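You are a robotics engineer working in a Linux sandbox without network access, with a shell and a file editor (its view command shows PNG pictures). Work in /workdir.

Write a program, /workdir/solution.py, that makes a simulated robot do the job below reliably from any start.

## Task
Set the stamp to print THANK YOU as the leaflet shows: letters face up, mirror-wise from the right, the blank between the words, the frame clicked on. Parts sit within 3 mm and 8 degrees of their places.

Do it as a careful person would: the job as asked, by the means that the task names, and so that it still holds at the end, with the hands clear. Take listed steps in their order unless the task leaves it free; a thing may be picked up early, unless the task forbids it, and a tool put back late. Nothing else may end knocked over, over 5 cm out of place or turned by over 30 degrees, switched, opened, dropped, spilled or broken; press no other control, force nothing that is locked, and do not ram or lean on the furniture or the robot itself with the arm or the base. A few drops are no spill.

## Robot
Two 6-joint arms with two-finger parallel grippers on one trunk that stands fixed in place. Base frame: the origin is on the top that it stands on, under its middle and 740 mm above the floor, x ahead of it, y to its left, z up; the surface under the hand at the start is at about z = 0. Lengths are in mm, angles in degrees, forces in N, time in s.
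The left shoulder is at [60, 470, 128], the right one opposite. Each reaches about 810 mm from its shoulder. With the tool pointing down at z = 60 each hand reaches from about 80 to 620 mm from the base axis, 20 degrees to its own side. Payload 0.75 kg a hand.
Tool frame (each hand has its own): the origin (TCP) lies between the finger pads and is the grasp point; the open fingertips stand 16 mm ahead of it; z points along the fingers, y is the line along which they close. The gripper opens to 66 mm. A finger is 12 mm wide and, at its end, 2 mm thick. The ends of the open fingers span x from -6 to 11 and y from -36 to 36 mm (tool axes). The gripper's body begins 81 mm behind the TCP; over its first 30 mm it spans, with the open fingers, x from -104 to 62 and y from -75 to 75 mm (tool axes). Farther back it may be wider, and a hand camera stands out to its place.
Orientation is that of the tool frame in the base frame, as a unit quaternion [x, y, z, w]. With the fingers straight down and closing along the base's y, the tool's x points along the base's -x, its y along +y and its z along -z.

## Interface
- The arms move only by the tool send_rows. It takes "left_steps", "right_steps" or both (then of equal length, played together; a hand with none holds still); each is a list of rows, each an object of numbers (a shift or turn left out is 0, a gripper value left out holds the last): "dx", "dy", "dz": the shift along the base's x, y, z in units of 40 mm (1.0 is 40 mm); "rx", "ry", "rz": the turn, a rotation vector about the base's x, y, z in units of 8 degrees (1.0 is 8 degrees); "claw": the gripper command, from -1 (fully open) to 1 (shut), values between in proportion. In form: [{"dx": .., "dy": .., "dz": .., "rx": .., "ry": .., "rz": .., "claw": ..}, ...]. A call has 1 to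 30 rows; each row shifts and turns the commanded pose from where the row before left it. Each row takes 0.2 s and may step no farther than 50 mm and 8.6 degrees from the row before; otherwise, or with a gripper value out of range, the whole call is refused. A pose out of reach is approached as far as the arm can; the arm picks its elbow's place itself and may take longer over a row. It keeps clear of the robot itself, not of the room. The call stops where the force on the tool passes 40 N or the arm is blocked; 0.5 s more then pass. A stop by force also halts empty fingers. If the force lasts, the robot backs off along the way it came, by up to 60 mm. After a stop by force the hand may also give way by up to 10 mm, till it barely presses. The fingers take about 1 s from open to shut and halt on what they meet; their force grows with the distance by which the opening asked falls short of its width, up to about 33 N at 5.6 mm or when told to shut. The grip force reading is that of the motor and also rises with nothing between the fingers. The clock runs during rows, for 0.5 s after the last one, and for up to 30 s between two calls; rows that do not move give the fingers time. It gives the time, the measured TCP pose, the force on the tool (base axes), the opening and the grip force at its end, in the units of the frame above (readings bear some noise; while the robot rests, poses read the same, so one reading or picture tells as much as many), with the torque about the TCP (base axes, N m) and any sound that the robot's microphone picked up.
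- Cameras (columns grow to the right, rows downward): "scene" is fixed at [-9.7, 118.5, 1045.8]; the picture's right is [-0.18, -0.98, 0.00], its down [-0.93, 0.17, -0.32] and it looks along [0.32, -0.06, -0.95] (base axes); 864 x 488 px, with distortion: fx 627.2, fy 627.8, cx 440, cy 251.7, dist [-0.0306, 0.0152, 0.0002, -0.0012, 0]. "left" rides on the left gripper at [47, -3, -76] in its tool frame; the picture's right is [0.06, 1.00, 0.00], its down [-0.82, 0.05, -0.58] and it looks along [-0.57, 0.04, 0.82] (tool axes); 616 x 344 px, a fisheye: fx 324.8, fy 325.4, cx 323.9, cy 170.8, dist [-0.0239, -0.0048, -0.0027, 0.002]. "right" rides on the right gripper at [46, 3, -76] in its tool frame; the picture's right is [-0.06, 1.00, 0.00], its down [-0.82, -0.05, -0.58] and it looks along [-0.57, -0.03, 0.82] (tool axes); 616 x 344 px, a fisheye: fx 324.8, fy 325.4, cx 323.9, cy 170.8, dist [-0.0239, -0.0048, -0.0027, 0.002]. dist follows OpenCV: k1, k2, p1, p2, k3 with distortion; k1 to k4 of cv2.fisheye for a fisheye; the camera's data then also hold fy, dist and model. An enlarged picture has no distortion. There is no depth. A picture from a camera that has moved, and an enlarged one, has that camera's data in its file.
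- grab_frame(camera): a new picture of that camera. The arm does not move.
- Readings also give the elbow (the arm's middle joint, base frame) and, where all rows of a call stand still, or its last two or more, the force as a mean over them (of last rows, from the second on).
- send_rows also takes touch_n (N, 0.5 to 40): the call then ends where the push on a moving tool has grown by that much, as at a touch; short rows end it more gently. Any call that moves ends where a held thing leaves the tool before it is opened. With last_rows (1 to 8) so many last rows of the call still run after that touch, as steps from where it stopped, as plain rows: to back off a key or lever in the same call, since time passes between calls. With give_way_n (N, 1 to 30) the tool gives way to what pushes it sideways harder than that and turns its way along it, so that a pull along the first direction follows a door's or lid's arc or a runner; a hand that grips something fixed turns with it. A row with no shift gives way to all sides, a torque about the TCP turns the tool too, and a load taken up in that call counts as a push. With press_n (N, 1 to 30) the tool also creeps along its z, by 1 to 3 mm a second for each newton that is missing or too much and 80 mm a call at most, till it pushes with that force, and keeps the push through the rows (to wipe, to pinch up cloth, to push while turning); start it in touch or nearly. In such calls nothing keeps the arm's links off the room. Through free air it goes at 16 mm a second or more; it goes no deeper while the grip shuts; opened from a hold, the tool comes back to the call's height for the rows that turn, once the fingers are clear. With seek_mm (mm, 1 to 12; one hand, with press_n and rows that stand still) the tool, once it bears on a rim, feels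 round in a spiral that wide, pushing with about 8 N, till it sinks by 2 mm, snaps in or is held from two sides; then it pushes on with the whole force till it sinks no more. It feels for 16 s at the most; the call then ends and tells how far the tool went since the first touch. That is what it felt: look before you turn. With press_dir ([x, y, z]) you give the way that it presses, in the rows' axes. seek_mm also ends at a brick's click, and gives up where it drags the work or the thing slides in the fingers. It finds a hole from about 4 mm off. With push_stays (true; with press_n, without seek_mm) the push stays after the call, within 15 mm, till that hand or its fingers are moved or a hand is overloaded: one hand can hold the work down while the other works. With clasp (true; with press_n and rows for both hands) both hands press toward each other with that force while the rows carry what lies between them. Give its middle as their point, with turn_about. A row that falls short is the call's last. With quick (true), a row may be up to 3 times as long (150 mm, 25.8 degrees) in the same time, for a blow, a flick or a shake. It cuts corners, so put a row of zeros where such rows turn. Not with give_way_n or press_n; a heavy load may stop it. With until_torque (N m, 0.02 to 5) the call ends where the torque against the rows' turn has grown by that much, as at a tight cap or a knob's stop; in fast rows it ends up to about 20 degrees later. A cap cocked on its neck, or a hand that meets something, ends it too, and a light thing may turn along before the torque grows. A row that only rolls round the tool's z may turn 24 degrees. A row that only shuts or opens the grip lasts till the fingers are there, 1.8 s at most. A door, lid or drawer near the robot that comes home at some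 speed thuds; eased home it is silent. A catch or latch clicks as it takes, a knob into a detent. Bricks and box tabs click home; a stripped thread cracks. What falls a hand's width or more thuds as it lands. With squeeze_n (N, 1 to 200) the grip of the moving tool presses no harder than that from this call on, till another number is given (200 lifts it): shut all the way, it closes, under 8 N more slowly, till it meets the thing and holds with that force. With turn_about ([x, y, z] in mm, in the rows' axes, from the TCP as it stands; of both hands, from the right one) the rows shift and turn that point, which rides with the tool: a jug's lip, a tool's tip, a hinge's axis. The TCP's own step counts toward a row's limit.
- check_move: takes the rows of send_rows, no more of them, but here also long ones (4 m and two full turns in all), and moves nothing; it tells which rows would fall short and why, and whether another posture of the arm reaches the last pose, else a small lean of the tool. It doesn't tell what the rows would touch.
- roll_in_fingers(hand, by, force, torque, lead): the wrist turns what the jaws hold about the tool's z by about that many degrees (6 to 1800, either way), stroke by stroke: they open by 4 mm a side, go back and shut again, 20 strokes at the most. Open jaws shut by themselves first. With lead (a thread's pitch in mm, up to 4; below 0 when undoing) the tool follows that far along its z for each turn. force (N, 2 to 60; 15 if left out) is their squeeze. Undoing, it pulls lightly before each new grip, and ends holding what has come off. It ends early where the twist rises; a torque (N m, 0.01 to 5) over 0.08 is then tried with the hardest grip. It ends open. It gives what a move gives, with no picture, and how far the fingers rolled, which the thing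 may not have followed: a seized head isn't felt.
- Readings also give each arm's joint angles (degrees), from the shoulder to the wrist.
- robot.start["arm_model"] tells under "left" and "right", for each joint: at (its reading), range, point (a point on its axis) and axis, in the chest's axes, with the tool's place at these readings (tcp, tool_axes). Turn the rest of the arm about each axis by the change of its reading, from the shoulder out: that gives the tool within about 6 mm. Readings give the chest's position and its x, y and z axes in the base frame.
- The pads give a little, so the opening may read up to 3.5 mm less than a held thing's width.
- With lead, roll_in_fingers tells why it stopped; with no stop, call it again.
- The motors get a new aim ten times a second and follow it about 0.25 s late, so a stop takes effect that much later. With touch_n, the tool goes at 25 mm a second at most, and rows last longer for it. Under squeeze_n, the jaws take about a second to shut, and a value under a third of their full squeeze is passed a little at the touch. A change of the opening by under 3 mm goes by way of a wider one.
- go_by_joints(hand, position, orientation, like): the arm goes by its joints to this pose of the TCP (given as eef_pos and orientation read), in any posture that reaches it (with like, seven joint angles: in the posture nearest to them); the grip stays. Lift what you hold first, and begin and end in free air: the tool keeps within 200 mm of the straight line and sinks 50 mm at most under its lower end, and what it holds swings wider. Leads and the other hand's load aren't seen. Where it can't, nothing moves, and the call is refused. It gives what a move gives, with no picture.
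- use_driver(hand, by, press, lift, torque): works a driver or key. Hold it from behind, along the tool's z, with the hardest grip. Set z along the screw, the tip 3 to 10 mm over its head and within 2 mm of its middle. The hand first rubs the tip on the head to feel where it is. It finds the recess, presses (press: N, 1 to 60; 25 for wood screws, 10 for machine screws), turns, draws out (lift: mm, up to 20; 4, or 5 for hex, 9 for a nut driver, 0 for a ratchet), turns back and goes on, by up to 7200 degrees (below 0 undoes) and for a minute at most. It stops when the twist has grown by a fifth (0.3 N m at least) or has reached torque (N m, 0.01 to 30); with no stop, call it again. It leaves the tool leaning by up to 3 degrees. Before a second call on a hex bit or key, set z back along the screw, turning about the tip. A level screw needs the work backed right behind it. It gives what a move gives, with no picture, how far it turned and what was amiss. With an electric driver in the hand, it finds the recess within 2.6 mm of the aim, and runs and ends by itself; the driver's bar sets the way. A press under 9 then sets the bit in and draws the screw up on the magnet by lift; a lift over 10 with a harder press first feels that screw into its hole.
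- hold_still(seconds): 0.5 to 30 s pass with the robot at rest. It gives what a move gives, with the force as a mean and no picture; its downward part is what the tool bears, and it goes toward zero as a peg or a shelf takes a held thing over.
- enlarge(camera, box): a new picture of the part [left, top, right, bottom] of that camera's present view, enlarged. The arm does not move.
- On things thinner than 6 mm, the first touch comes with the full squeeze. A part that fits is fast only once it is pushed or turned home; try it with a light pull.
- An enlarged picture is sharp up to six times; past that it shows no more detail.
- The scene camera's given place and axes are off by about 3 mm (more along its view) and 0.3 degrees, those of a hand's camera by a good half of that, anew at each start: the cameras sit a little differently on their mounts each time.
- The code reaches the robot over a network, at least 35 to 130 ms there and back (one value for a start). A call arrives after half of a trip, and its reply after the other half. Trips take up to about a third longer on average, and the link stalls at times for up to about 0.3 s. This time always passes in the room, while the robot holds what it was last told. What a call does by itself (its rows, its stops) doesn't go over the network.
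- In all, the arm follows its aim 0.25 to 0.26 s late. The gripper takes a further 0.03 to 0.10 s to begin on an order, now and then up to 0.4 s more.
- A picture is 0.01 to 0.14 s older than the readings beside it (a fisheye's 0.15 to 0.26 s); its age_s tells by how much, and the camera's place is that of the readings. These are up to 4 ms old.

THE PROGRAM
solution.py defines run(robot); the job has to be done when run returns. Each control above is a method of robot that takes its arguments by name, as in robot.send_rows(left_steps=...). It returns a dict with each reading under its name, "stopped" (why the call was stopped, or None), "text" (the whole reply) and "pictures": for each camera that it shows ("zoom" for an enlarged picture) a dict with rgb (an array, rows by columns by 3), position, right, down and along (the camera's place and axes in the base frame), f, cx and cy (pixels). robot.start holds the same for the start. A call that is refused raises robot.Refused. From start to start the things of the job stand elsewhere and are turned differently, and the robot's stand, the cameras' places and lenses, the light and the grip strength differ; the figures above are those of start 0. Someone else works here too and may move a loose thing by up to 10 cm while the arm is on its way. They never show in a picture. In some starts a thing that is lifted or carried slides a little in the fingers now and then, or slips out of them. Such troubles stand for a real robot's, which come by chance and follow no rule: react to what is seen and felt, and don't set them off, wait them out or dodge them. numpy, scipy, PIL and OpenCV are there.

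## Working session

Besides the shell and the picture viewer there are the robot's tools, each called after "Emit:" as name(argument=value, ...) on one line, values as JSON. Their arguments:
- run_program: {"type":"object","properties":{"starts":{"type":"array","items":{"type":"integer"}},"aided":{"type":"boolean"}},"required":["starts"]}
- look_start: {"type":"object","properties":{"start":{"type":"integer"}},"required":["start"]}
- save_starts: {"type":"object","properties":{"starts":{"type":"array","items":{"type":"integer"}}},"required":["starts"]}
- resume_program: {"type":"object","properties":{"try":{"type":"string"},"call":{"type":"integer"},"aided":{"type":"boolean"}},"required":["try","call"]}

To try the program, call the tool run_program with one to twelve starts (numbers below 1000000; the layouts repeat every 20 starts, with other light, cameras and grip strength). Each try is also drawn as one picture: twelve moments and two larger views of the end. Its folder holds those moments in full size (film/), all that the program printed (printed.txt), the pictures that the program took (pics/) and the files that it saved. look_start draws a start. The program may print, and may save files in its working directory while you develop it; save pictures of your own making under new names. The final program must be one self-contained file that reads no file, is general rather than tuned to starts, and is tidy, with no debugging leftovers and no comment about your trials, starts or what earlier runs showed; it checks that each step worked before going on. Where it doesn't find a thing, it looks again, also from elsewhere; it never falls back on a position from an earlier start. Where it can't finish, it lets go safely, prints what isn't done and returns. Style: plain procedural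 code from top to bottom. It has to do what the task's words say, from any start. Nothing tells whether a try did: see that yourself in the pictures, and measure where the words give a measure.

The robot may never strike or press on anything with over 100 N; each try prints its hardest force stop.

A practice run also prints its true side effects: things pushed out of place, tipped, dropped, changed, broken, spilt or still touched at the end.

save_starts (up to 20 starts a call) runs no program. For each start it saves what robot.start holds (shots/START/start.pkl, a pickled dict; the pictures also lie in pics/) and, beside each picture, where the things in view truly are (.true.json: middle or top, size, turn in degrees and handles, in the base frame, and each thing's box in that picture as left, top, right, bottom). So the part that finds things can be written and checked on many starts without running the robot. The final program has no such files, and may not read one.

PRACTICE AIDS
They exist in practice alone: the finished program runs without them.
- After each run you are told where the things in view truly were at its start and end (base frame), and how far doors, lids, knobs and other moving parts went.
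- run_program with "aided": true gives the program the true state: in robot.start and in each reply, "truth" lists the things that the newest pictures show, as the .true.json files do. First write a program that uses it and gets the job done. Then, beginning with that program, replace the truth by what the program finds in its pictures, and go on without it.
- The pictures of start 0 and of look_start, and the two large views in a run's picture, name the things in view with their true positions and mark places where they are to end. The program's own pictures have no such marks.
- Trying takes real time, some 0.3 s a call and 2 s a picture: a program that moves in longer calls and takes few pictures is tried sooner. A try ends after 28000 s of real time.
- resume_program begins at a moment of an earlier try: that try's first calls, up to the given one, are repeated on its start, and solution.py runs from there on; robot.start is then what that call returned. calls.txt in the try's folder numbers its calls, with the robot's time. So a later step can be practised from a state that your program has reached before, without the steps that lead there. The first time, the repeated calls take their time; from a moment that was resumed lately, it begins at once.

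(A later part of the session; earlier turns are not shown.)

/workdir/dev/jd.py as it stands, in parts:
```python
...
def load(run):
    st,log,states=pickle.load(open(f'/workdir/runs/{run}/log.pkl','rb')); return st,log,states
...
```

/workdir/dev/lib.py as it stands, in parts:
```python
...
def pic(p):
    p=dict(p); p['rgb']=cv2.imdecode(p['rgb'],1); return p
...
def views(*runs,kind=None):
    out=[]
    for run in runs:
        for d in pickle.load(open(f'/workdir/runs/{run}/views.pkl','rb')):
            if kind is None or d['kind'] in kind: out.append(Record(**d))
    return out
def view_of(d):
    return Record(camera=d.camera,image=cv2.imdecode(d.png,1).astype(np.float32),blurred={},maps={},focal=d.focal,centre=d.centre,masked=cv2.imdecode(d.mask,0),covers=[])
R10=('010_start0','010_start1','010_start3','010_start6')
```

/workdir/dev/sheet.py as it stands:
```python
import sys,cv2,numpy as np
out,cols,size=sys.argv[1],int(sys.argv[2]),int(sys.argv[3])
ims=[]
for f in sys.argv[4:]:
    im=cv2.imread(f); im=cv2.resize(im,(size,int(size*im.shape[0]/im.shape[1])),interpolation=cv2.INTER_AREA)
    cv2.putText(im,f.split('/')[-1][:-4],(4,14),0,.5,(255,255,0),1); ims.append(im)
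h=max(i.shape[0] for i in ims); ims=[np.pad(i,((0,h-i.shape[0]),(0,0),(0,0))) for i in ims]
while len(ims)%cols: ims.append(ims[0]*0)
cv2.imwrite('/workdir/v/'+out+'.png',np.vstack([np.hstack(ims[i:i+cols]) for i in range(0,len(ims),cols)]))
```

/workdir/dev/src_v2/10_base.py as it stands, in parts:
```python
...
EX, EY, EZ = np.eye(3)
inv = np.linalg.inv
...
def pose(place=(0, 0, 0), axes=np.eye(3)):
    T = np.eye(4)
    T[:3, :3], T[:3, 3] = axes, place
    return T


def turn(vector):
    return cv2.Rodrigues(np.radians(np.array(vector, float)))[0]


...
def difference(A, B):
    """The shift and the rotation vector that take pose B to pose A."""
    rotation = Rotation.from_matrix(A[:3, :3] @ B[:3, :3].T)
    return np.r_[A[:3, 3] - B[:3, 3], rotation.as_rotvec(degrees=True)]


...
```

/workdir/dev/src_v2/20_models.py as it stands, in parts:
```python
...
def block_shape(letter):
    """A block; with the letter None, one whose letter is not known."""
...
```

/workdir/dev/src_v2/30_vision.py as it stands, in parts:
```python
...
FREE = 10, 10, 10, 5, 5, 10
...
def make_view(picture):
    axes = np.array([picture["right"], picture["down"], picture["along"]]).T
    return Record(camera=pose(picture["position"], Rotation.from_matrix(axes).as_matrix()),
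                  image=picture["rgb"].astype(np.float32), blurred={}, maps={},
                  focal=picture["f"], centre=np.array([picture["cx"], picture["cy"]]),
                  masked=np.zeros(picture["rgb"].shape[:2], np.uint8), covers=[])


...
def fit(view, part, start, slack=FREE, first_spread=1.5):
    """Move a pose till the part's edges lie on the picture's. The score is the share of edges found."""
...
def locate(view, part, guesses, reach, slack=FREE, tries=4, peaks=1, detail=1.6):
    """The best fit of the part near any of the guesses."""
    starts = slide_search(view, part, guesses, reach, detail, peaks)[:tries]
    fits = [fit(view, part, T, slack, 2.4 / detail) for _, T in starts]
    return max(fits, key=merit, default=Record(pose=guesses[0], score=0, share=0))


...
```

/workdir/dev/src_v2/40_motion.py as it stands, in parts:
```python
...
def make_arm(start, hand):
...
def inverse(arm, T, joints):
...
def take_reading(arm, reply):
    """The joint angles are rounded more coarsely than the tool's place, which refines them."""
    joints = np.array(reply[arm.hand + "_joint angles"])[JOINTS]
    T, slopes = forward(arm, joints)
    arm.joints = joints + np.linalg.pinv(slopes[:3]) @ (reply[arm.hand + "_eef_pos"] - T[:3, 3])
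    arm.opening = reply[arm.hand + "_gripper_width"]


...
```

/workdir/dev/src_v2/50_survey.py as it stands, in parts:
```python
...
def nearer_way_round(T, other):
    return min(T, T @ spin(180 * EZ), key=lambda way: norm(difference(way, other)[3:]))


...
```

View /workdir/v/a.png

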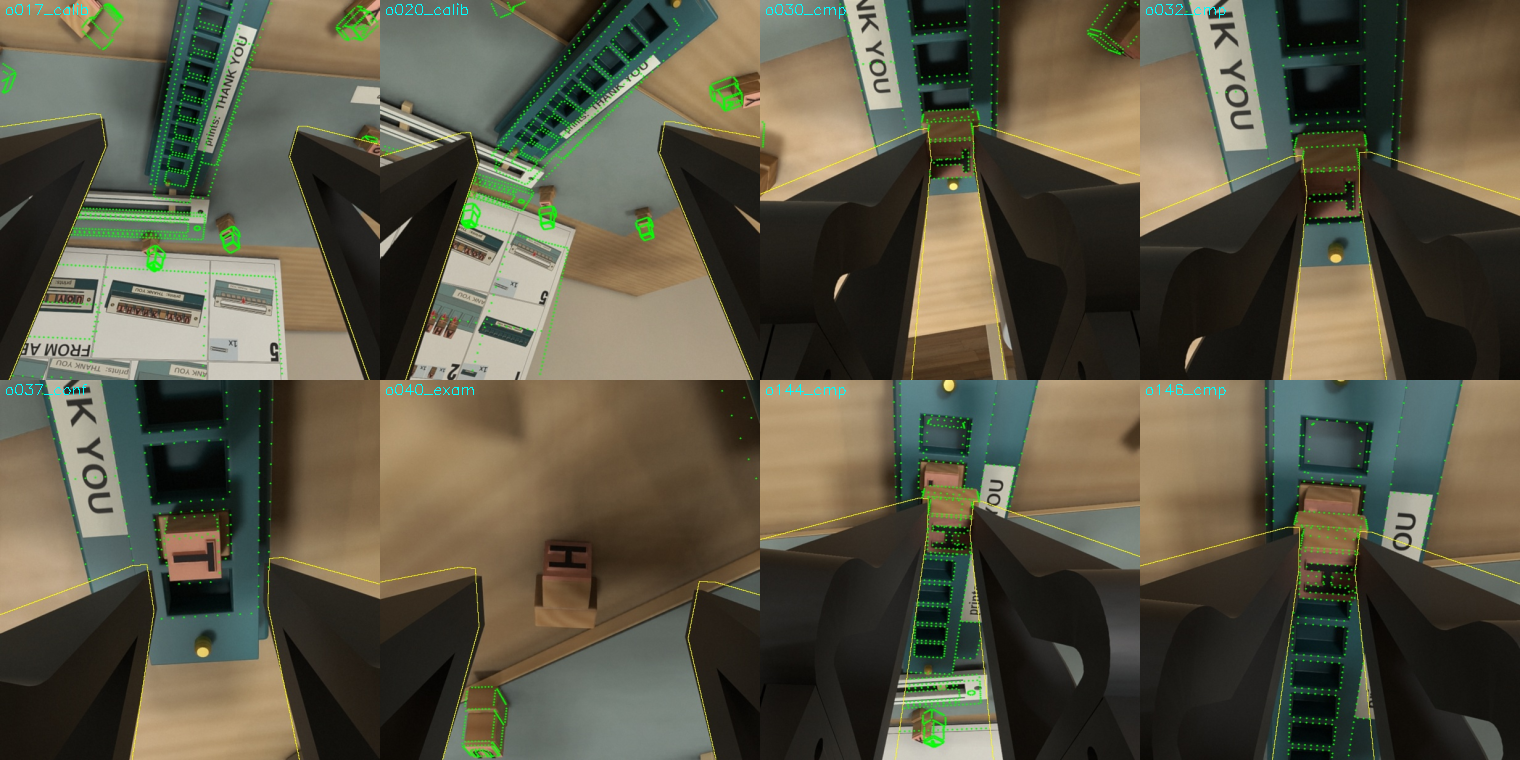

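```bash
cd /workdir/dev; cat > f5.py <<'EOF'
from jd import *
np.set_printoptions(precision=1,suppress=True,linewidth=200)
NAME={n:f'letter {n.lower()} block' for n in 'THANKYOUSLE'}; NAME['blank']='blank spacer block'
def scaled(part,s):
    e=part.edges.copy(); e[:,:3]*=s; return Record(edges=e,boxes=[(a*s,b*s) for a,b in part.boxes],border=None)
out=[]
for run in R10:
    st,log,states=load(run); job=pickle.loads(states[0][1]); arms={a.hand:a for a in job.arms}
    for d in views(run,kind=['examine_block','confirm_seat','check_letters']):
        r=log[d.n-1][2]; tr={t['name']:t for t in r['truth']}; a=arms[d.hand]; a0=make_arm(st,d.hand)
        camread=make_view(pic(r['pictures']['zoom'])).camera; toolread=camread@inv(a0.mount)
        k=d.n-2
        while d.hand+'_eef_pos' not in log[k][2]: k-=1
        take_reading(a0,log[k][2]); q=inverse(a0,toolread,a0.joints); v=view_of(d)
        if d.kind=='examine_block':
            if d.name is None or NAME[d.name] not in tr or tr[NAME[d.name]]['tilt']>1 or d.pose[2,2]<.99: continue
            t=tr[NAME[d.name]]; h=26.3 if d.name=='blank' else 29.3
            T=pose((*t['centre'][:2],t['foot_top_z'][0]),turn(t['yaw']*EZ))
            part=scaled(block_shape(d.name),np.array((1.027,1.02,1.01)))
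            f=locate(v,part,[d.pose],14); f=fit(v,part,f.pose,FREE,1)
            if f.score<.7: continue
            seen=nearer_way_round(f.pose,T)
        else:
            t=tr.get('letter holder')
            if t is None or t['tilt']>0 or run=='010_start3': continue
            T=pose((*t['centre'][:2],35),turn(t['yaw']*EZ))@pose((0,8,0)); seen=d.holder
        cam=T@inv(seen)@d.camera; tool=cam@inv(a.mount)
        out.append(Record(run=run,hand=d.hand,n=d.n,kind=d.kind,q=q,read=toolread,true=tool,obj=T,arm=a0,mount=a.mount))
pickle.dump(out,open('/tmp/kin.pkl','wb'))
for run in R10:
  for hand in ('left','right'):
    ds=[o for o in out if o.run==run and o.hand==hand]; print(run,hand,len(ds))
    if run[-1] in '36':
      for o in ds: print('  ',o.n,o.kind[:4],'q',o.q.round(),'err',difference(o.true,o.read),'dq',inverse(o.arm,o.true,o.q)-o.q)
EOF
python f5.py
```

```text
010_start0 left 7
010_start0 right 21
010_start1 left 4
010_start1 right 5
010_start3 left 5
   91 exam q [ 36.   9. 103.   3.  68.  35.] err [ 2.7  1.  -1.4  2.6 -1.1  1. ] dq [ 1.1  0.7 -0.8 -3.   0.6  3.2]
   93 exam q [47. 33. 66.  3. 81. 46.] err [ 1.9 -0.4 -3.   2.4 -2.1  1.7] dq [ 1.1  0.7 -0.7 -3.2  0.3  3.3]
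   105 exam q [ 48.  -2. 118.   3.  64.  47.] err [ 3.5  0.9 -2.5  2.4 -2.   0.1] dq [ 1.3  0.8 -0.5 -3.4  0.1  3. ]
   137 exam q [ 51.  14.  95.   3.  71. -10.] err [ 3.1 -0.5 -2.9  2.6 -2.2  0.9] dq [ 1.3  0.9 -0.9 -3.5  0.4  3.4]
   139 exam q [ 51.  14.  97.   3.  70. -10.] err [ 3.2 -0.5 -2.8  2.6 -2.2  0.8] dq [ 1.3  1.  -0.9 -3.6  0.5  3.4]
010_start3 right 7
   22 exam q [ 26.   6. 109.   3.  66.   1.] err [ 3.4 -2.4 -0.7 -5.4 -2.2  5.7] dq [ 2.6  0.7 -0.7 -6.4  0.5 -0.4]
   24 exam q [ 26.   5. 108.   6.  66.  74.] err [ 2.8 -1.8 -2.1 -5.3 -2.6  5.4] dq [ 2.8  0.6 -0.6 -6.4  0.1 -0.1]
   84 exam q [ 35. -11. 126.   6.  63.  39.] err [ 5.4 -3.6 -2.1 -5.  -3.2  5.6] dq [ 3.   0.9 -0.7 -6.6  0.2  0.3]
   86 exam q [ 35.   4. 110.   7.  66.  40.] err [ 3.  -3.2 -3.2 -4.6 -3.3  5.4] dq [ 2.4  0.5 -0.2 -6.2 -0.2 -0.5]
   88 exam q [ 35.  11. 100.   6.  68.  39.] err [ 2.8 -1.1 -2.7 -5.  -3.2  5.7] dq [ 2.6  0.8 -0.8 -6.4  0.4 -0.8]
   96 exam q [ 61.   6. 108.   7.  66.  65.] err [ 6.8 -1.  -4.8 -3.4 -4.9  6.2] dq [ 2.2  1.3 -1.  -6.5  0.5 -1.3]
   98 exam q [ 45.  40.  55.   9.  71. -11.] err [ 0.2  1.6 -6.5 -5.3 -4.7  3.9] dq [ 2.3  1.4 -1.8 -6.8  1.2 -1. ]
010_start6 left 4
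   45 exam q [  66.   21.   94.   19.   79. -126.] err [-3.2 -2.8  3.3 -1.8  0.7  2.7] dq [-0.3 -1.3  1.4  2.  -2.   1. ]
   76 conf q [ 63.  39.  61.  11.  61. -32.] err [-2.3 -1.1  4.3 -2.2  1.4  2.1] dq [-0.2 -1.4  2.2  2.  -2.4  1.1]
   96 exam q [ 52.  32.  70. -19.  72.  70.] err [-2.8 -1.9 -0.9 -2.7  1.2  2. ] dq [-0.5 -0.7  0.9  2.5 -1.3  1.3]
   120 conf q [ 63.  36.  65.   8.  64. -31.] err [-2.4 -0.9  4.1 -2.2  1.4  2. ] dq [-0.3 -1.3  2.   2.1 -2.2  1. ]
010_start6 right 7
   28 exam q [76. 17. 94.  1. 70. 88.] err [-5.7  7.6 -1.4  1.6 -0.9  0.3] dq [ 1.2  0.1  0.2 -0.5 -2.   1.1]
   42 conf q [ 57.  19.  89.   1.  74. 146.] err [-3.2  7.8 -2.2  0.9 -1.8  0.3] dq [ 1.4 -0.1  0.6 -1.1 -2.2  1.4]
   79 exam q [ 35.  27.  75.   1.  79. 152.] err [-0.8  4.7 -1.3  1.1 -2.2  0.3] dq [ 0.7 -1.3  2.3 -0.4 -3.5  0.5]
   93 conf q [ 58.  24.  82.   1.  77. 146.] err [-3.3  7.8 -2.3  1.2 -1.8 -0. ] dq [ 1.3 -0.3  0.9 -0.9 -2.6  1.5]
   123 exam q [ 44.  11. 100.   0.  71. 115.] err [-2.1  5.3 -1.2  1.3 -1.9  0.4] dq [ 1.  -0.9  1.5 -0.5 -2.8  0.7]
   137 conf q [ 60.  30.  73.   1.  80. -31.] err [-3.1  6.1 -2.8  1.7 -2.   0. ] dq [ 1.  -0.8  1.9 -0.9 -3.5  1.2]
   147 exam q [ 63.  30.  87. -33.  91. 133.] err [-2.3  5.5 -4.7  1.6 -0.7  0.4] dq [ 0.6 -0.   0.5  0.2 -1.8  1.3]
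```

```bash
cd /workdir/dev; python - <<'EOF'
from jd import *
np.set_printoptions(precision=1,suppress=True,linewidth=200)
D=pickle.load(open("/tmp/jd.pkl","rb"))
for run,ns in (('010_start0',(184,185,186,225,226,227,232,233,234,239,240,241,246,247,248)),('010_start1',(388,389,390,395,396,397,398,400,402,404,406,408,409,410))):
  for d in D[run]:
    if d.n in ns: print(d.n,d.hand[0],len(d.cs)-1,'open',d.open,'pos',d.T[:3,3],'c-q',d.J@(d.cs[-1]-d.q1),'F',d.force)
EOF
cd ../runs/010_start6; python ../../dev/sheet.py a 4 380 o140_search.jpg o142_search.jpg o145_exam.jpg o160_search.jpg ../010_start0/o183_exam.jpg ../010_start0/o224_exam.jpg ../010_start0/o205_exam.jpg pics/000_scene.png; ls pics | head -5
```

```text
184 r 3 open 25.8 pos [283.6  11.2  58.1] c-q [-1.9  2.6  7.3  0.8 -0.2  0.4] F [-0.2, 1.5, 2.5]
185 r 4 open 25.8 pos [283.6  12.8  36.7] c-q [-0.9  3.3  7.5  0.7 -0.2  0.4] F [0.4, 2.0, 2.2]
186 r 4 open 19.7 pos [282.7  11.6  35.3] c-q [ 0.1  4.5  8.9  1.1 -0.4  0.2] F [-1.2, -5.4, 1.7]
225 r 3 open 25.8 pos [487.5 -88.3  42.9] c-q [ 4.5 -0.4  8.   0.7 -0.8 -0.1] F [1.4, 1.4, 1.6]
226 r 4 open 25.8 pos [488.9 -85.7  18.5] c-q [ 0.5  4.2  9.5  0.9 -0.4 -0.1] F [-0.6, -0.1, 2.1]
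227 r 4 open 18.4 pos [489.1 -85.2  18.4] c-q [ 0.3  3.7  9.6  0.8 -0.4 -0.1] F [0.8, 1.5, 4.9]
232 r 3 open 26.2 pos [489.8 -85.8  43.6] c-q [ 4.3  0.9 12.2  1.  -0.7 -0.2] F [-1.2, -1.3, 2.2]
233 r 5 open 26.2 pos [487.8 -86.3  16.6] c-q [ 0.4  4.  11.   0.7 -0.8  0. ] F [-0.3, -1.5, 3.9]
234 r 4 open 19.7 pos [488.7 -88.4  16.7] c-q [-0.5  6.1 10.9  1.  -0.8  0.1] F [-5.8, -6.0, 2.8]
239 r 3 open 25.8 pos [487.8 -89.4  41.4] c-q [ 2.4  6.5 14.1  1.  -1.3  0.5] F [-7.6, -7.5, -0.6]
240 r 4 open 25.8 pos [489.9 -87.2  18.7] c-q [-0.3  4.6 10.4  0.6 -0.9  0.6] F [-0.4, -0.9, 1.7]
241 r 4 open 18.4 pos [490.  -87.3  18.6] c-q [-0.4  4.7 10.5  0.9 -0.7  0.2] F [1.0, 0.4, 4.6]
246 r 3 open 26.2 pos [487.7 -88.1  41.4] c-q [ 2.2  5.3 14.7  1.2 -1.3 -0.1] F [-7.4, -7.2, 0.0]
247 r 4 open 26.2 pos [489.4 -87.1  21.1] c-q [ 3.4 -0.   9.   0.9 -0.6 -0.1] F [0.7, 0.8, 2.0]
248 r 4 open 13.9 pos [489.3 -86.5  20.2] c-q [ 3.5 -0.6 10.   0.6 -0.4 -0.2] F [4.2, 4.0, 5.8]
388 r 4 open 53.8 pos [ 148.7 -130.4   48.6] c-q [ -1.6  -2.6 -13.   -0.7  -1.3  -0.1] F [0.9, 0.6, 2.5]
389 r 5 open 53.8 pos [ 149.  -130.8   26.2] c-q [ -2.1  -1.5 -12.7  -0.6  -1.2   0.2] F [0.4, -0.5, 1.8]
390 r 4 open 0.0 pos [ 148.4 -131.1   25.6] c-q [ -1.5  -1.3 -12.1  -0.5  -1.3   0.2] F [0.6, 0.1, 1.8]
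395 r 4 open 53.8 pos [ 150.1 -131.7   45.5] c-q [  2.1  -2.4 -12.   -0.7  -1.6  -0.2] F [0.9, 1.4, 2.4]
396 r 5 open 53.8 pos [ 149.5 -130.9   23.2] c-q [ -1.3  -1.5 -11.9  -0.6  -1.3   0.1] F [0.9, 0.4, 2.1]
397 r 4 open 39.0 pos [ 149.4 -131.    22.9] c-q [ -1.2  -1.4 -11.6  -0.5  -1.3   0.1] F [0.5, 0.8, 2.8]
398 r 14 open 39.0 pos [181.7  47.8 103.6] c-q [-2.2  1.1 -3.2 -0.2 -0.2 -0.3] F [-1.0, -9.8, -1.5]
400 r 5 open 39.0 pos [183.5  53.1  79.8] c-q [ 1.5 -3.5 -6.9 -0.9  0.2 -0.1] F [-1.1, 0.2, 2.6]
402 r 3 open 39.0 pos [187.6  48.5  76.1] c-q [ 2.7 -3.4 -6.  -0.9 -0.1 -0.8] F [-0.9, -2.8, 1.4]
404 r 2 open 39.0 pos [188.9  50.6  99.7] c-q [ 1.5  0.7 12.3  1.8 -0.3  0.1] F [0.0, 0.9, -3.8]
409 r 1 open 39.0 pos [189.7  48.9  98.8] c-q [ 2.4  1.4 11.5  1.5 -0.1  0.1] F [-0.1, 1.1, -2.2]
410 r 5 open 0.0 pos [187.4  53.5  80.3] c-q [ 2.8 -2.6 -7.5 -0.8  0.3 -0.1] F [0.2, 0.6, -0.5]
000_left.json
000_left.png
000_right.json
000_right.png
000_scene.json
```

```bash
cd /workdir && ls dev dev/src && wc -l dev/src/* && cat dev/src/10_base.py dev/src/20_models.py
```

```text
dev:
a1.py
a2.py
a3.py
a4.py
a5.py
a6.py
a7.py
a8.py
b1.py
b2.py
b3.py
b4.py
build.py
c1.py
c2.py
c3.py
c4.py
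c5.py
c6.py
c7.py
c8.py
c9.py
core.py
core_v2.py
d1.py
d2.py
d3.py
d4.py
d5.py
devlib.py
dimfit.py
e1.py
exp_base.py
f1.py
f2.py
f3.py
f4.py
f5.py
glyph.py
glyphs.pkl
jd.py
kin.py
lg.sh
lib.py
looks.pkl
looks2.pkl
replay.py
sheet.py
src
src_v1
src_v2
trace.py
util.py
vis0.py
x1.py
x2.py
x3.py
x4.py

dev/src:
10_base.py
20_models.py
30_vision.py
40_motion.py
45_plan.py
50_survey.py
70_job.py
   64 dev/src/10_base.py
  206 dev/src/20_models.py
  205 dev/src/30_vision.py
  274 dev/src/40_motion.py
  212 dev/src/45_plan.py
  238 dev/src/50_survey.py
  412 dev/src/70_job.py
 1611 total
"""Set the stamp to THANK YOU and click the frame on.

Lengths are in mm and angles in degrees. A pose is a 4 x 4 matrix in the base frame.
"""
from functools import cache
from itertools import product
from types import SimpleNamespace as Record

import cv2
import numpy as np
from numpy.lib.stride_tricks import sliding_window_view
from scipy.spatial.transform import Rotation

EX, EY, EZ = np.eye(3)
inv = np.linalg.inv
norm = np.linalg.norm


# ---------------------------------------------------------------- poses

def pose(place=(0, 0, 0), axes=np.eye(3)):
    T = np.eye(4)
    T[:3, :3], T[:3, 3] = axes, place
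    return T


def turn(vector):
    return cv2.Rodrigues(np.radians(np.array(vector, float)))[0]


def spin(vector):
    return pose(axes=turn(vector))


def apply(T, points):
    return np.asarray(points) @ T[:3, :3].T + T[:3, 3]


def difference(A, B):
    """The shift and the rotation vector that take pose B to pose A."""
    rotation = Rotation.from_matrix(A[:3, :3] @ B[:3, :3].T)
    return np.r_[A[:3, 3] - B[:3, 3], rotation.as_rotvec(degrees=True)]


def moved(T, step):
    return pose(T[:3, 3] + step[:3], turn(step[3:]) @ T[:3, :3])


def raised(T, height):
    return pose(height * EZ) @ T


def angle(a, b):
    return np.degrees(np.arctan2(norm(np.cross(a, b)), np.dot(a, b)))


def heading(T):
    return np.degrees(np.arctan2(T[1, 0], T[0, 0]))


def corners(low, high):
    return np.array(list(product(*zip(low, high))), float)


# ---------------------------------------------------------------- shapes of the parts
# A block's origin is the middle of its foot's underside; its y is the letter's "up".
# The holder's origin is the middle of the pocket row on its top; the label lies toward -y.
# The origins of the frame and of the board are the middles of their tops.
# The leaflet's origin is the middle of its page's lower edge; its y runs up the page.

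WORD = ["T", "H", "A", "N", "K", "blank", "Y", "O", "U"]
SPARES = {"S", "L", "E"}
SYMMETRIC = {"N", "O", "blank", "frame", None}
PITCH = 18.8
POCKET_DEPTH = 10.1
HOLDER_HEIGHT = 25.5
BOARD_HEIGHT = 9.0
LETTER_HEIGHT = 29.0
FRAME_THICKNESS = 6.0
PIN_X = 95.2
BATTEN_HEIGHT = 8.0
BLOCK_MIDDLE = np.array([0, 0, 14.0])
BLOCK_CORNERS = np.vstack([corners((-7, -10.2, 0), (7, 10.2, 11.5)), corners((-6.7, -7.2, 26), (6.7, 7.2, 27.9)),
                           corners((-4, -5, 29), (4, 5, 29))])
RESTING_TILTS = 0 * EX, 90 * EY, -90 * EY, 101 * EX, -101 * EX, 180 * EX
FRAME_CORNERS = corners((-104, -20, -FRAME_THICKNESS), (104, 20, 0))
FRAME_SEAT = pose((0, 0, FRAME_THICKNESS))
BOARD_BOX = (-310, -120, -BOARD_HEIGHT), (310, 120, 0)


def mirrored(half):
    return half + [(-x, y) for x, y in half[::-1] if x]


def oval(a, b, y=0, start=0, stop=360, count=16):
    t = np.radians(np.linspace(start, stop, count, endpoint=stop - start != 360))
    c, s = np.cos(t), np.sin(t)
    return list(zip(a * np.sign(c) * abs(c) ** .9, y + b * np.sign(s) * abs(s) ** .9))


# Outlines of the mirrored type, as seen from above.
GLYPHS = {
    "T": [mirrored([(4.05, 5.47), (4.05, 3.72), (.98, 3.72), (.98, -5.47)])],
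    "H": [mirrored([(2.1, 1.18), (2.1, 5.47), (4.08, 5.47), (4.08, -5.47), (2.1, -5.47), (2.1, -.75)])],
    "A": [mirrored([(1.2, 5.47), (4.66, -5.47), (2.7, -5.47), (1.85, -2.68)]),
          [(0, 3.85), (1.35, -.93), (-1.35, -.93)]],
    "N": [[(4.07, 5.47), (1.75, 5.47), (-2.35, -2.9), (-2.35, 5.47), (-4.07, 5.47), (-4.07, -5.47),
           (-1.75, -5.47), (2.35, 2.9), (2.35, -5.47), (4.07, -5.47)]],
    "K": [[(4.45, 5.47), (2.45, 5.47), (2.45, .55), (-1.85, 5.47), (-4.15, 5.47), (-.05, .85),
           (-4.45, -5.47), (-2.15, -5.47), (1.3, -.42), (2.45, -1.45), (2.45, -5.47), (4.45, -5.47)]],
    "Y": [mirrored([(0, .85), (2.28, 5.47), (4.38, 5.47), (1, -1), (1, -5.47)])],
    "O": [oval(4.82, 5.5, count=20), oval(2.77, 3.72)],
    "U": [[(-4.15, 5.47)] + oval(4.17, 4.3, -1.2, 180, 360, 9) + [(4.15, 5.47), (2.17, 5.47)]
          + oval(2.17, 2.5, -1.15, 360, 180, 7) + [(-2.17, 5.47)]],
    "S": [[(-3.9, 2.9), (-2.9, 4.7), (-1.5, 5.35), (0, 5.5), (1.7, 5.25), (3.1, 4.3), (3.75, 2.6), (3.2, .9),
           (1.8, -.2), (-1.3, -1.15), (-2.2, -2.1), (-1.8, -3.3), (0, -3.75), (1.6, -3.35), (2.3, -2.2),
           (4.15, -2.5), (3.2, -4.4), (1.8, -5.25), (0, -5.5), (-2, -5.2), (-3.5, -4.1), (-4.17, -2.3),
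           (-3.6, -.5), (-2, .6), (1, 1.45), (1.8, 2.5), (1.4, 3.5), (0, 3.9), (-1.4, 3.55), (-2.05, 2.6)]],
    "L": [[(3.52, 5.47), (1.5, 5.47), (1.5, -3.68), (-3.52, -3.68), (-3.52, -5.47), (3.52, -5.47)]],
    "E": [[(3.95, 5.47), (-3.6, 5.47), (-3.6, 3.7), (1.9, 3.7), (1.9, .95), (-3.2, .95), (-3.2, -.82),
           (1.9, -.82), (1.9, -3.68), (-3.95, -3.68), (-3.95, -5.47), (3.95, -5.47)]],
}


def edge(a, b, face1=EZ, face2=EZ, radius=0, spacing=1.5, weight=1):
    """Points along an edge. Columns: place, direction, the two face normals, radius, weight."""
    a, b = np.array(a, float), np.array(b, float)
    length = norm(b - a)
    along = (b - a) / length
    trim = min(radius + .4, length / 4)
    count = max(1, round((length - 2 * trim) / spacing))
    steps = trim + (length - 2 * trim) * (np.arange(count) + .5) / count
    points = a + steps[:, None] * along - radius * (face1 + face2)
    rest = np.r_[along, face1, face2, radius, weight * min(1, length / spacing)]
    return np.hstack([points, np.tile(rest, (count, 1))])


def polygon_edges(points, z, **style):
    return [edge((*a, z), (*b, z), **style) for a, b in zip(points, points[1:] + points[:1])]


def rectangle_edges(x0, x1, y0, y1, z, **style):
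    return polygon_edges([(x0, y0), (x1, y0), (x1, y1), (x0, y1)], z, **style)


def box_edges(low, high, top=True, bottom=True, **style):
    ends, edges = np.array([low, high], float), []
    for k, si, sj in product(range(3), (0, 1), (0, 1)):
        i, j = (k + 1) % 3, (k + 2) % 3
        a, b = ends.copy()
        a[[i, j]] = b[[i, j]] = ends[si, i], ends[sj, j]
        if k == 2 or (top if a[2] == high[2] else bottom):
            edges.append(edge(a, b, np.eye(3)[i] * (2 * si - 1), np.eye(3)[j] * (2 * sj - 1), **style))
    return edges


def shape(edges, boxes=(), border=None):
    """A part: its edges, the boxes that it fills, and for a large one the border of its top."""
    return Record(edges=np.vstack(edges), border=border,
                  boxes=[(np.add(low, shrink), np.subtract(high, shrink)) for low, high, shrink in boxes])


def border(half, band, tone, middle=(0, 0)):
    """Points just inside and outside a rectangle, and the mix of red, green and blue that is higher inside."""
    ring = np.vstack(rectangle_edges(-1, 1, -1, 1, 0, spacing=.08))[:, :3]
    inside, outside = (ring * [*np.add(half, offset), 0] + [*middle, 0] for offset in (-band, 2 * band))
    return inside, outside, tone


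@cache
def block_shape(letter):
    """A block; with the letter None, one whose letter is not known."""
    foot, head = ((-7, -10.4, 0), (7, 10.4, 11.75)), ((-7, -7.4, 11.75), (7, 7.4, 26))
    pad = (-6.7, -7.22, 26), (6.7, 7.22, 27.88)
    edges = box_edges(*foot, radius=1.1) + box_edges(*head, top=letter == "blank", bottom=False, radius=.8)
    boxes = [(*foot, .45), ((-7, -7.4, 0), head[1], .35)]
    if letter != "blank":
        edges += box_edges(*pad, bottom=False)
        for out, across in ((EX, EY), (-EX, EY), (EY, EX), (-EY, EX)):
            middle, half = out * pad[1] + 26 * EZ, across * pad[1]
            edges.append(edge(middle - half, middle + half, out, out))
        boxes.append(((-6.7, -7.22, 25), pad[1], .05))
    for outline in GLYPHS.get(letter, []):
        edges += polygon_edges(outline, LETTER_HEIGHT)
    return shape(edges, boxes)


def seat(index):
    """The pose, in the holder, of the word's letter with this index: the first is on the right."""
    return pose(((4 - index) * PITCH, 0, -POCKET_DEPTH))


@cache
def holder_shape(seated=()):
    """The holder, with the word's letters that have these indices."""
    body, plate = ((-104, -20, -17.6), (104, 20, 0)), ((-108.4, -42.1, -HOLDER_HEIGHT), (108.4, 26, -19))
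    edges = box_edges(*body, bottom=False, spacing=4) + box_edges(*plate, radius=2, spacing=6, weight=.4)
    edges += rectangle_edges(-60.1, 60.1, -39.5, -22.4, -17.6, spacing=3)
    boxes = [(*body, .1), (*plate, .7)]
    for x in PITCH * np.arange(-4, 5):
        edges += rectangle_edges(x - 7.92, x + 7.92, -11.49, 11.49, 0, spacing=3)
    for index in seated:
        block, place = block_shape("blank" if WORD[index] == "blank" else None), seat(index)[:3, 3]
        edges.append(block.edges[::2] * np.r_[np.ones(13), .3] + np.r_[place, np.zeros(11)])
        boxes += [(low + place, high + place, 0) for low, high in block.boxes]
    return shape(edges, boxes)


@cache
def frame_shape():
    edges = box_edges((-104, -20, -FRAME_THICKNESS), (104, 20, 0), spacing=4)
    edges += rectangle_edges(-83.5, 83.5, -8.5, 8.5, 0, spacing=4)
    boxes = []
    for s in (1, -1):
        edges += rectangle_edges(-82.2, 82.2, 14.5 * s - 1, 14.5 * s + 1, 0, spacing=6)
        edges += polygon_edges([(PIN_X * s + x, y) for x, y in oval(3.55, 3.55, count=12)], 0)
        boxes.append(((-104, 14.25 * s - 5.75, -FRAME_THICKNESS), (104, 14.25 * s + 5.75, 0), .1))
        boxes.append(((93.75 * s - 10.25, -20, -FRAME_THICKNESS), (93.75 * s + 10.25, 20, 0), .1))
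    return shape(edges, boxes, border((104, 20), 3, (0, 0, 1)))


@cache
def board_shape():
    edges = []
    for s, z in product((1, -1), (0, -BOARD_HEIGHT)):
        edges += [edge((-310, 120 * s, z), (310, 120 * s, z), EY * s, EY * s if z else EZ, spacing=10),
                  edge((310 * s, -120, z), (310 * s, 120, z), EX * s, EX * s if z else EZ, spacing=4)]
    battens = [((x - 5, y - 29, 0), (x + 5, y + 29, BATTEN_HEIGHT), 0) for x, y in product((-59, 59), (-45, 45))]
    return shape(edges, battens, border(BOARD_BOX[1][:2], 10, (-1, 0, 1)))


@cache
def leaflet_shape():
    edges = rectangle_edges(-210, 210, 0, 305, 0, spacing=6) + rectangle_edges(55, 196, 53, 97, 0, spacing=6)
    rules = (-201, 142, 201, 142), (-100, 8, -100, 274), (51, 8, 51, 142), (0, 142, 0, 274), (100, 142, 100, 274)
    edges += [edge((x0, y0, 0), (x1, y1, 0), spacing=12) for x0, y0, x1, y1 in rules]
    return shape(edges, [((-210, 0, -4), (210, 305, 0), .5)], border((210, 152), 4, (0, 0, 1), (0, 152)))


def shape_of(thing):
    return frame_shape() if thing.name == "frame" else block_shape(thing.name)


def corners_of(thing):
    return FRAME_CORNERS if thing.name == "frame" else BLOCK_CORNERS


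@cache
def hand_points(opening):
    """Points of the hand in the tool's frame, each with the gap that it has to keep."""
    points = [(3 + across * (5 + .22 * back), side * (opening / 2 + out * (2 + .24 * back + .003 * back ** 2)),
               16 - back, .07 * back)
              for back, across, side, out in product((0, 4, 8, 13, 19, 26, 34, 43, 53, 64), (-1, 0, 1), (1, -1), (0, 1))]
    rail, wrist_body = ((-22, -76, -100), (28, 76, -77)), ((-34, -34, -230), (34, 34, -100))
    camera, housing = ((30, -16, -100), (58, 16, -77)), ((-108, -26, -140), (-34, 26, -100))
    for low, high in (rail, wrist_body, camera, housing):
        axes = [np.linspace(a, b, (b - a) // 18 + 2) for a, b in zip(low, high)]
        points += [(*point, 7) for point in product(*axes)]
    return np.array(points)


def fingers_shape(opening):
    """The fingers' outline as the hand camera sees it, in the tool's frame."""
    edges = []
    for s in (1, -1):
        inner, outer = s * opening / 2, s * (opening / 2 + 2)
        edges += [edge((-1.8, inner, 16), (-8.4, inner + .3 * s, -20), -EZ, -EZ),
                  edge((8.05, outer, 16), (17.15, outer + 8.75 * s, -20), EX, EX),
                  edge((-1.8, inner, 16), (8.05, inner, 16), -EZ, -EZ, spacing=.5)]
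    return shape(edges)
```

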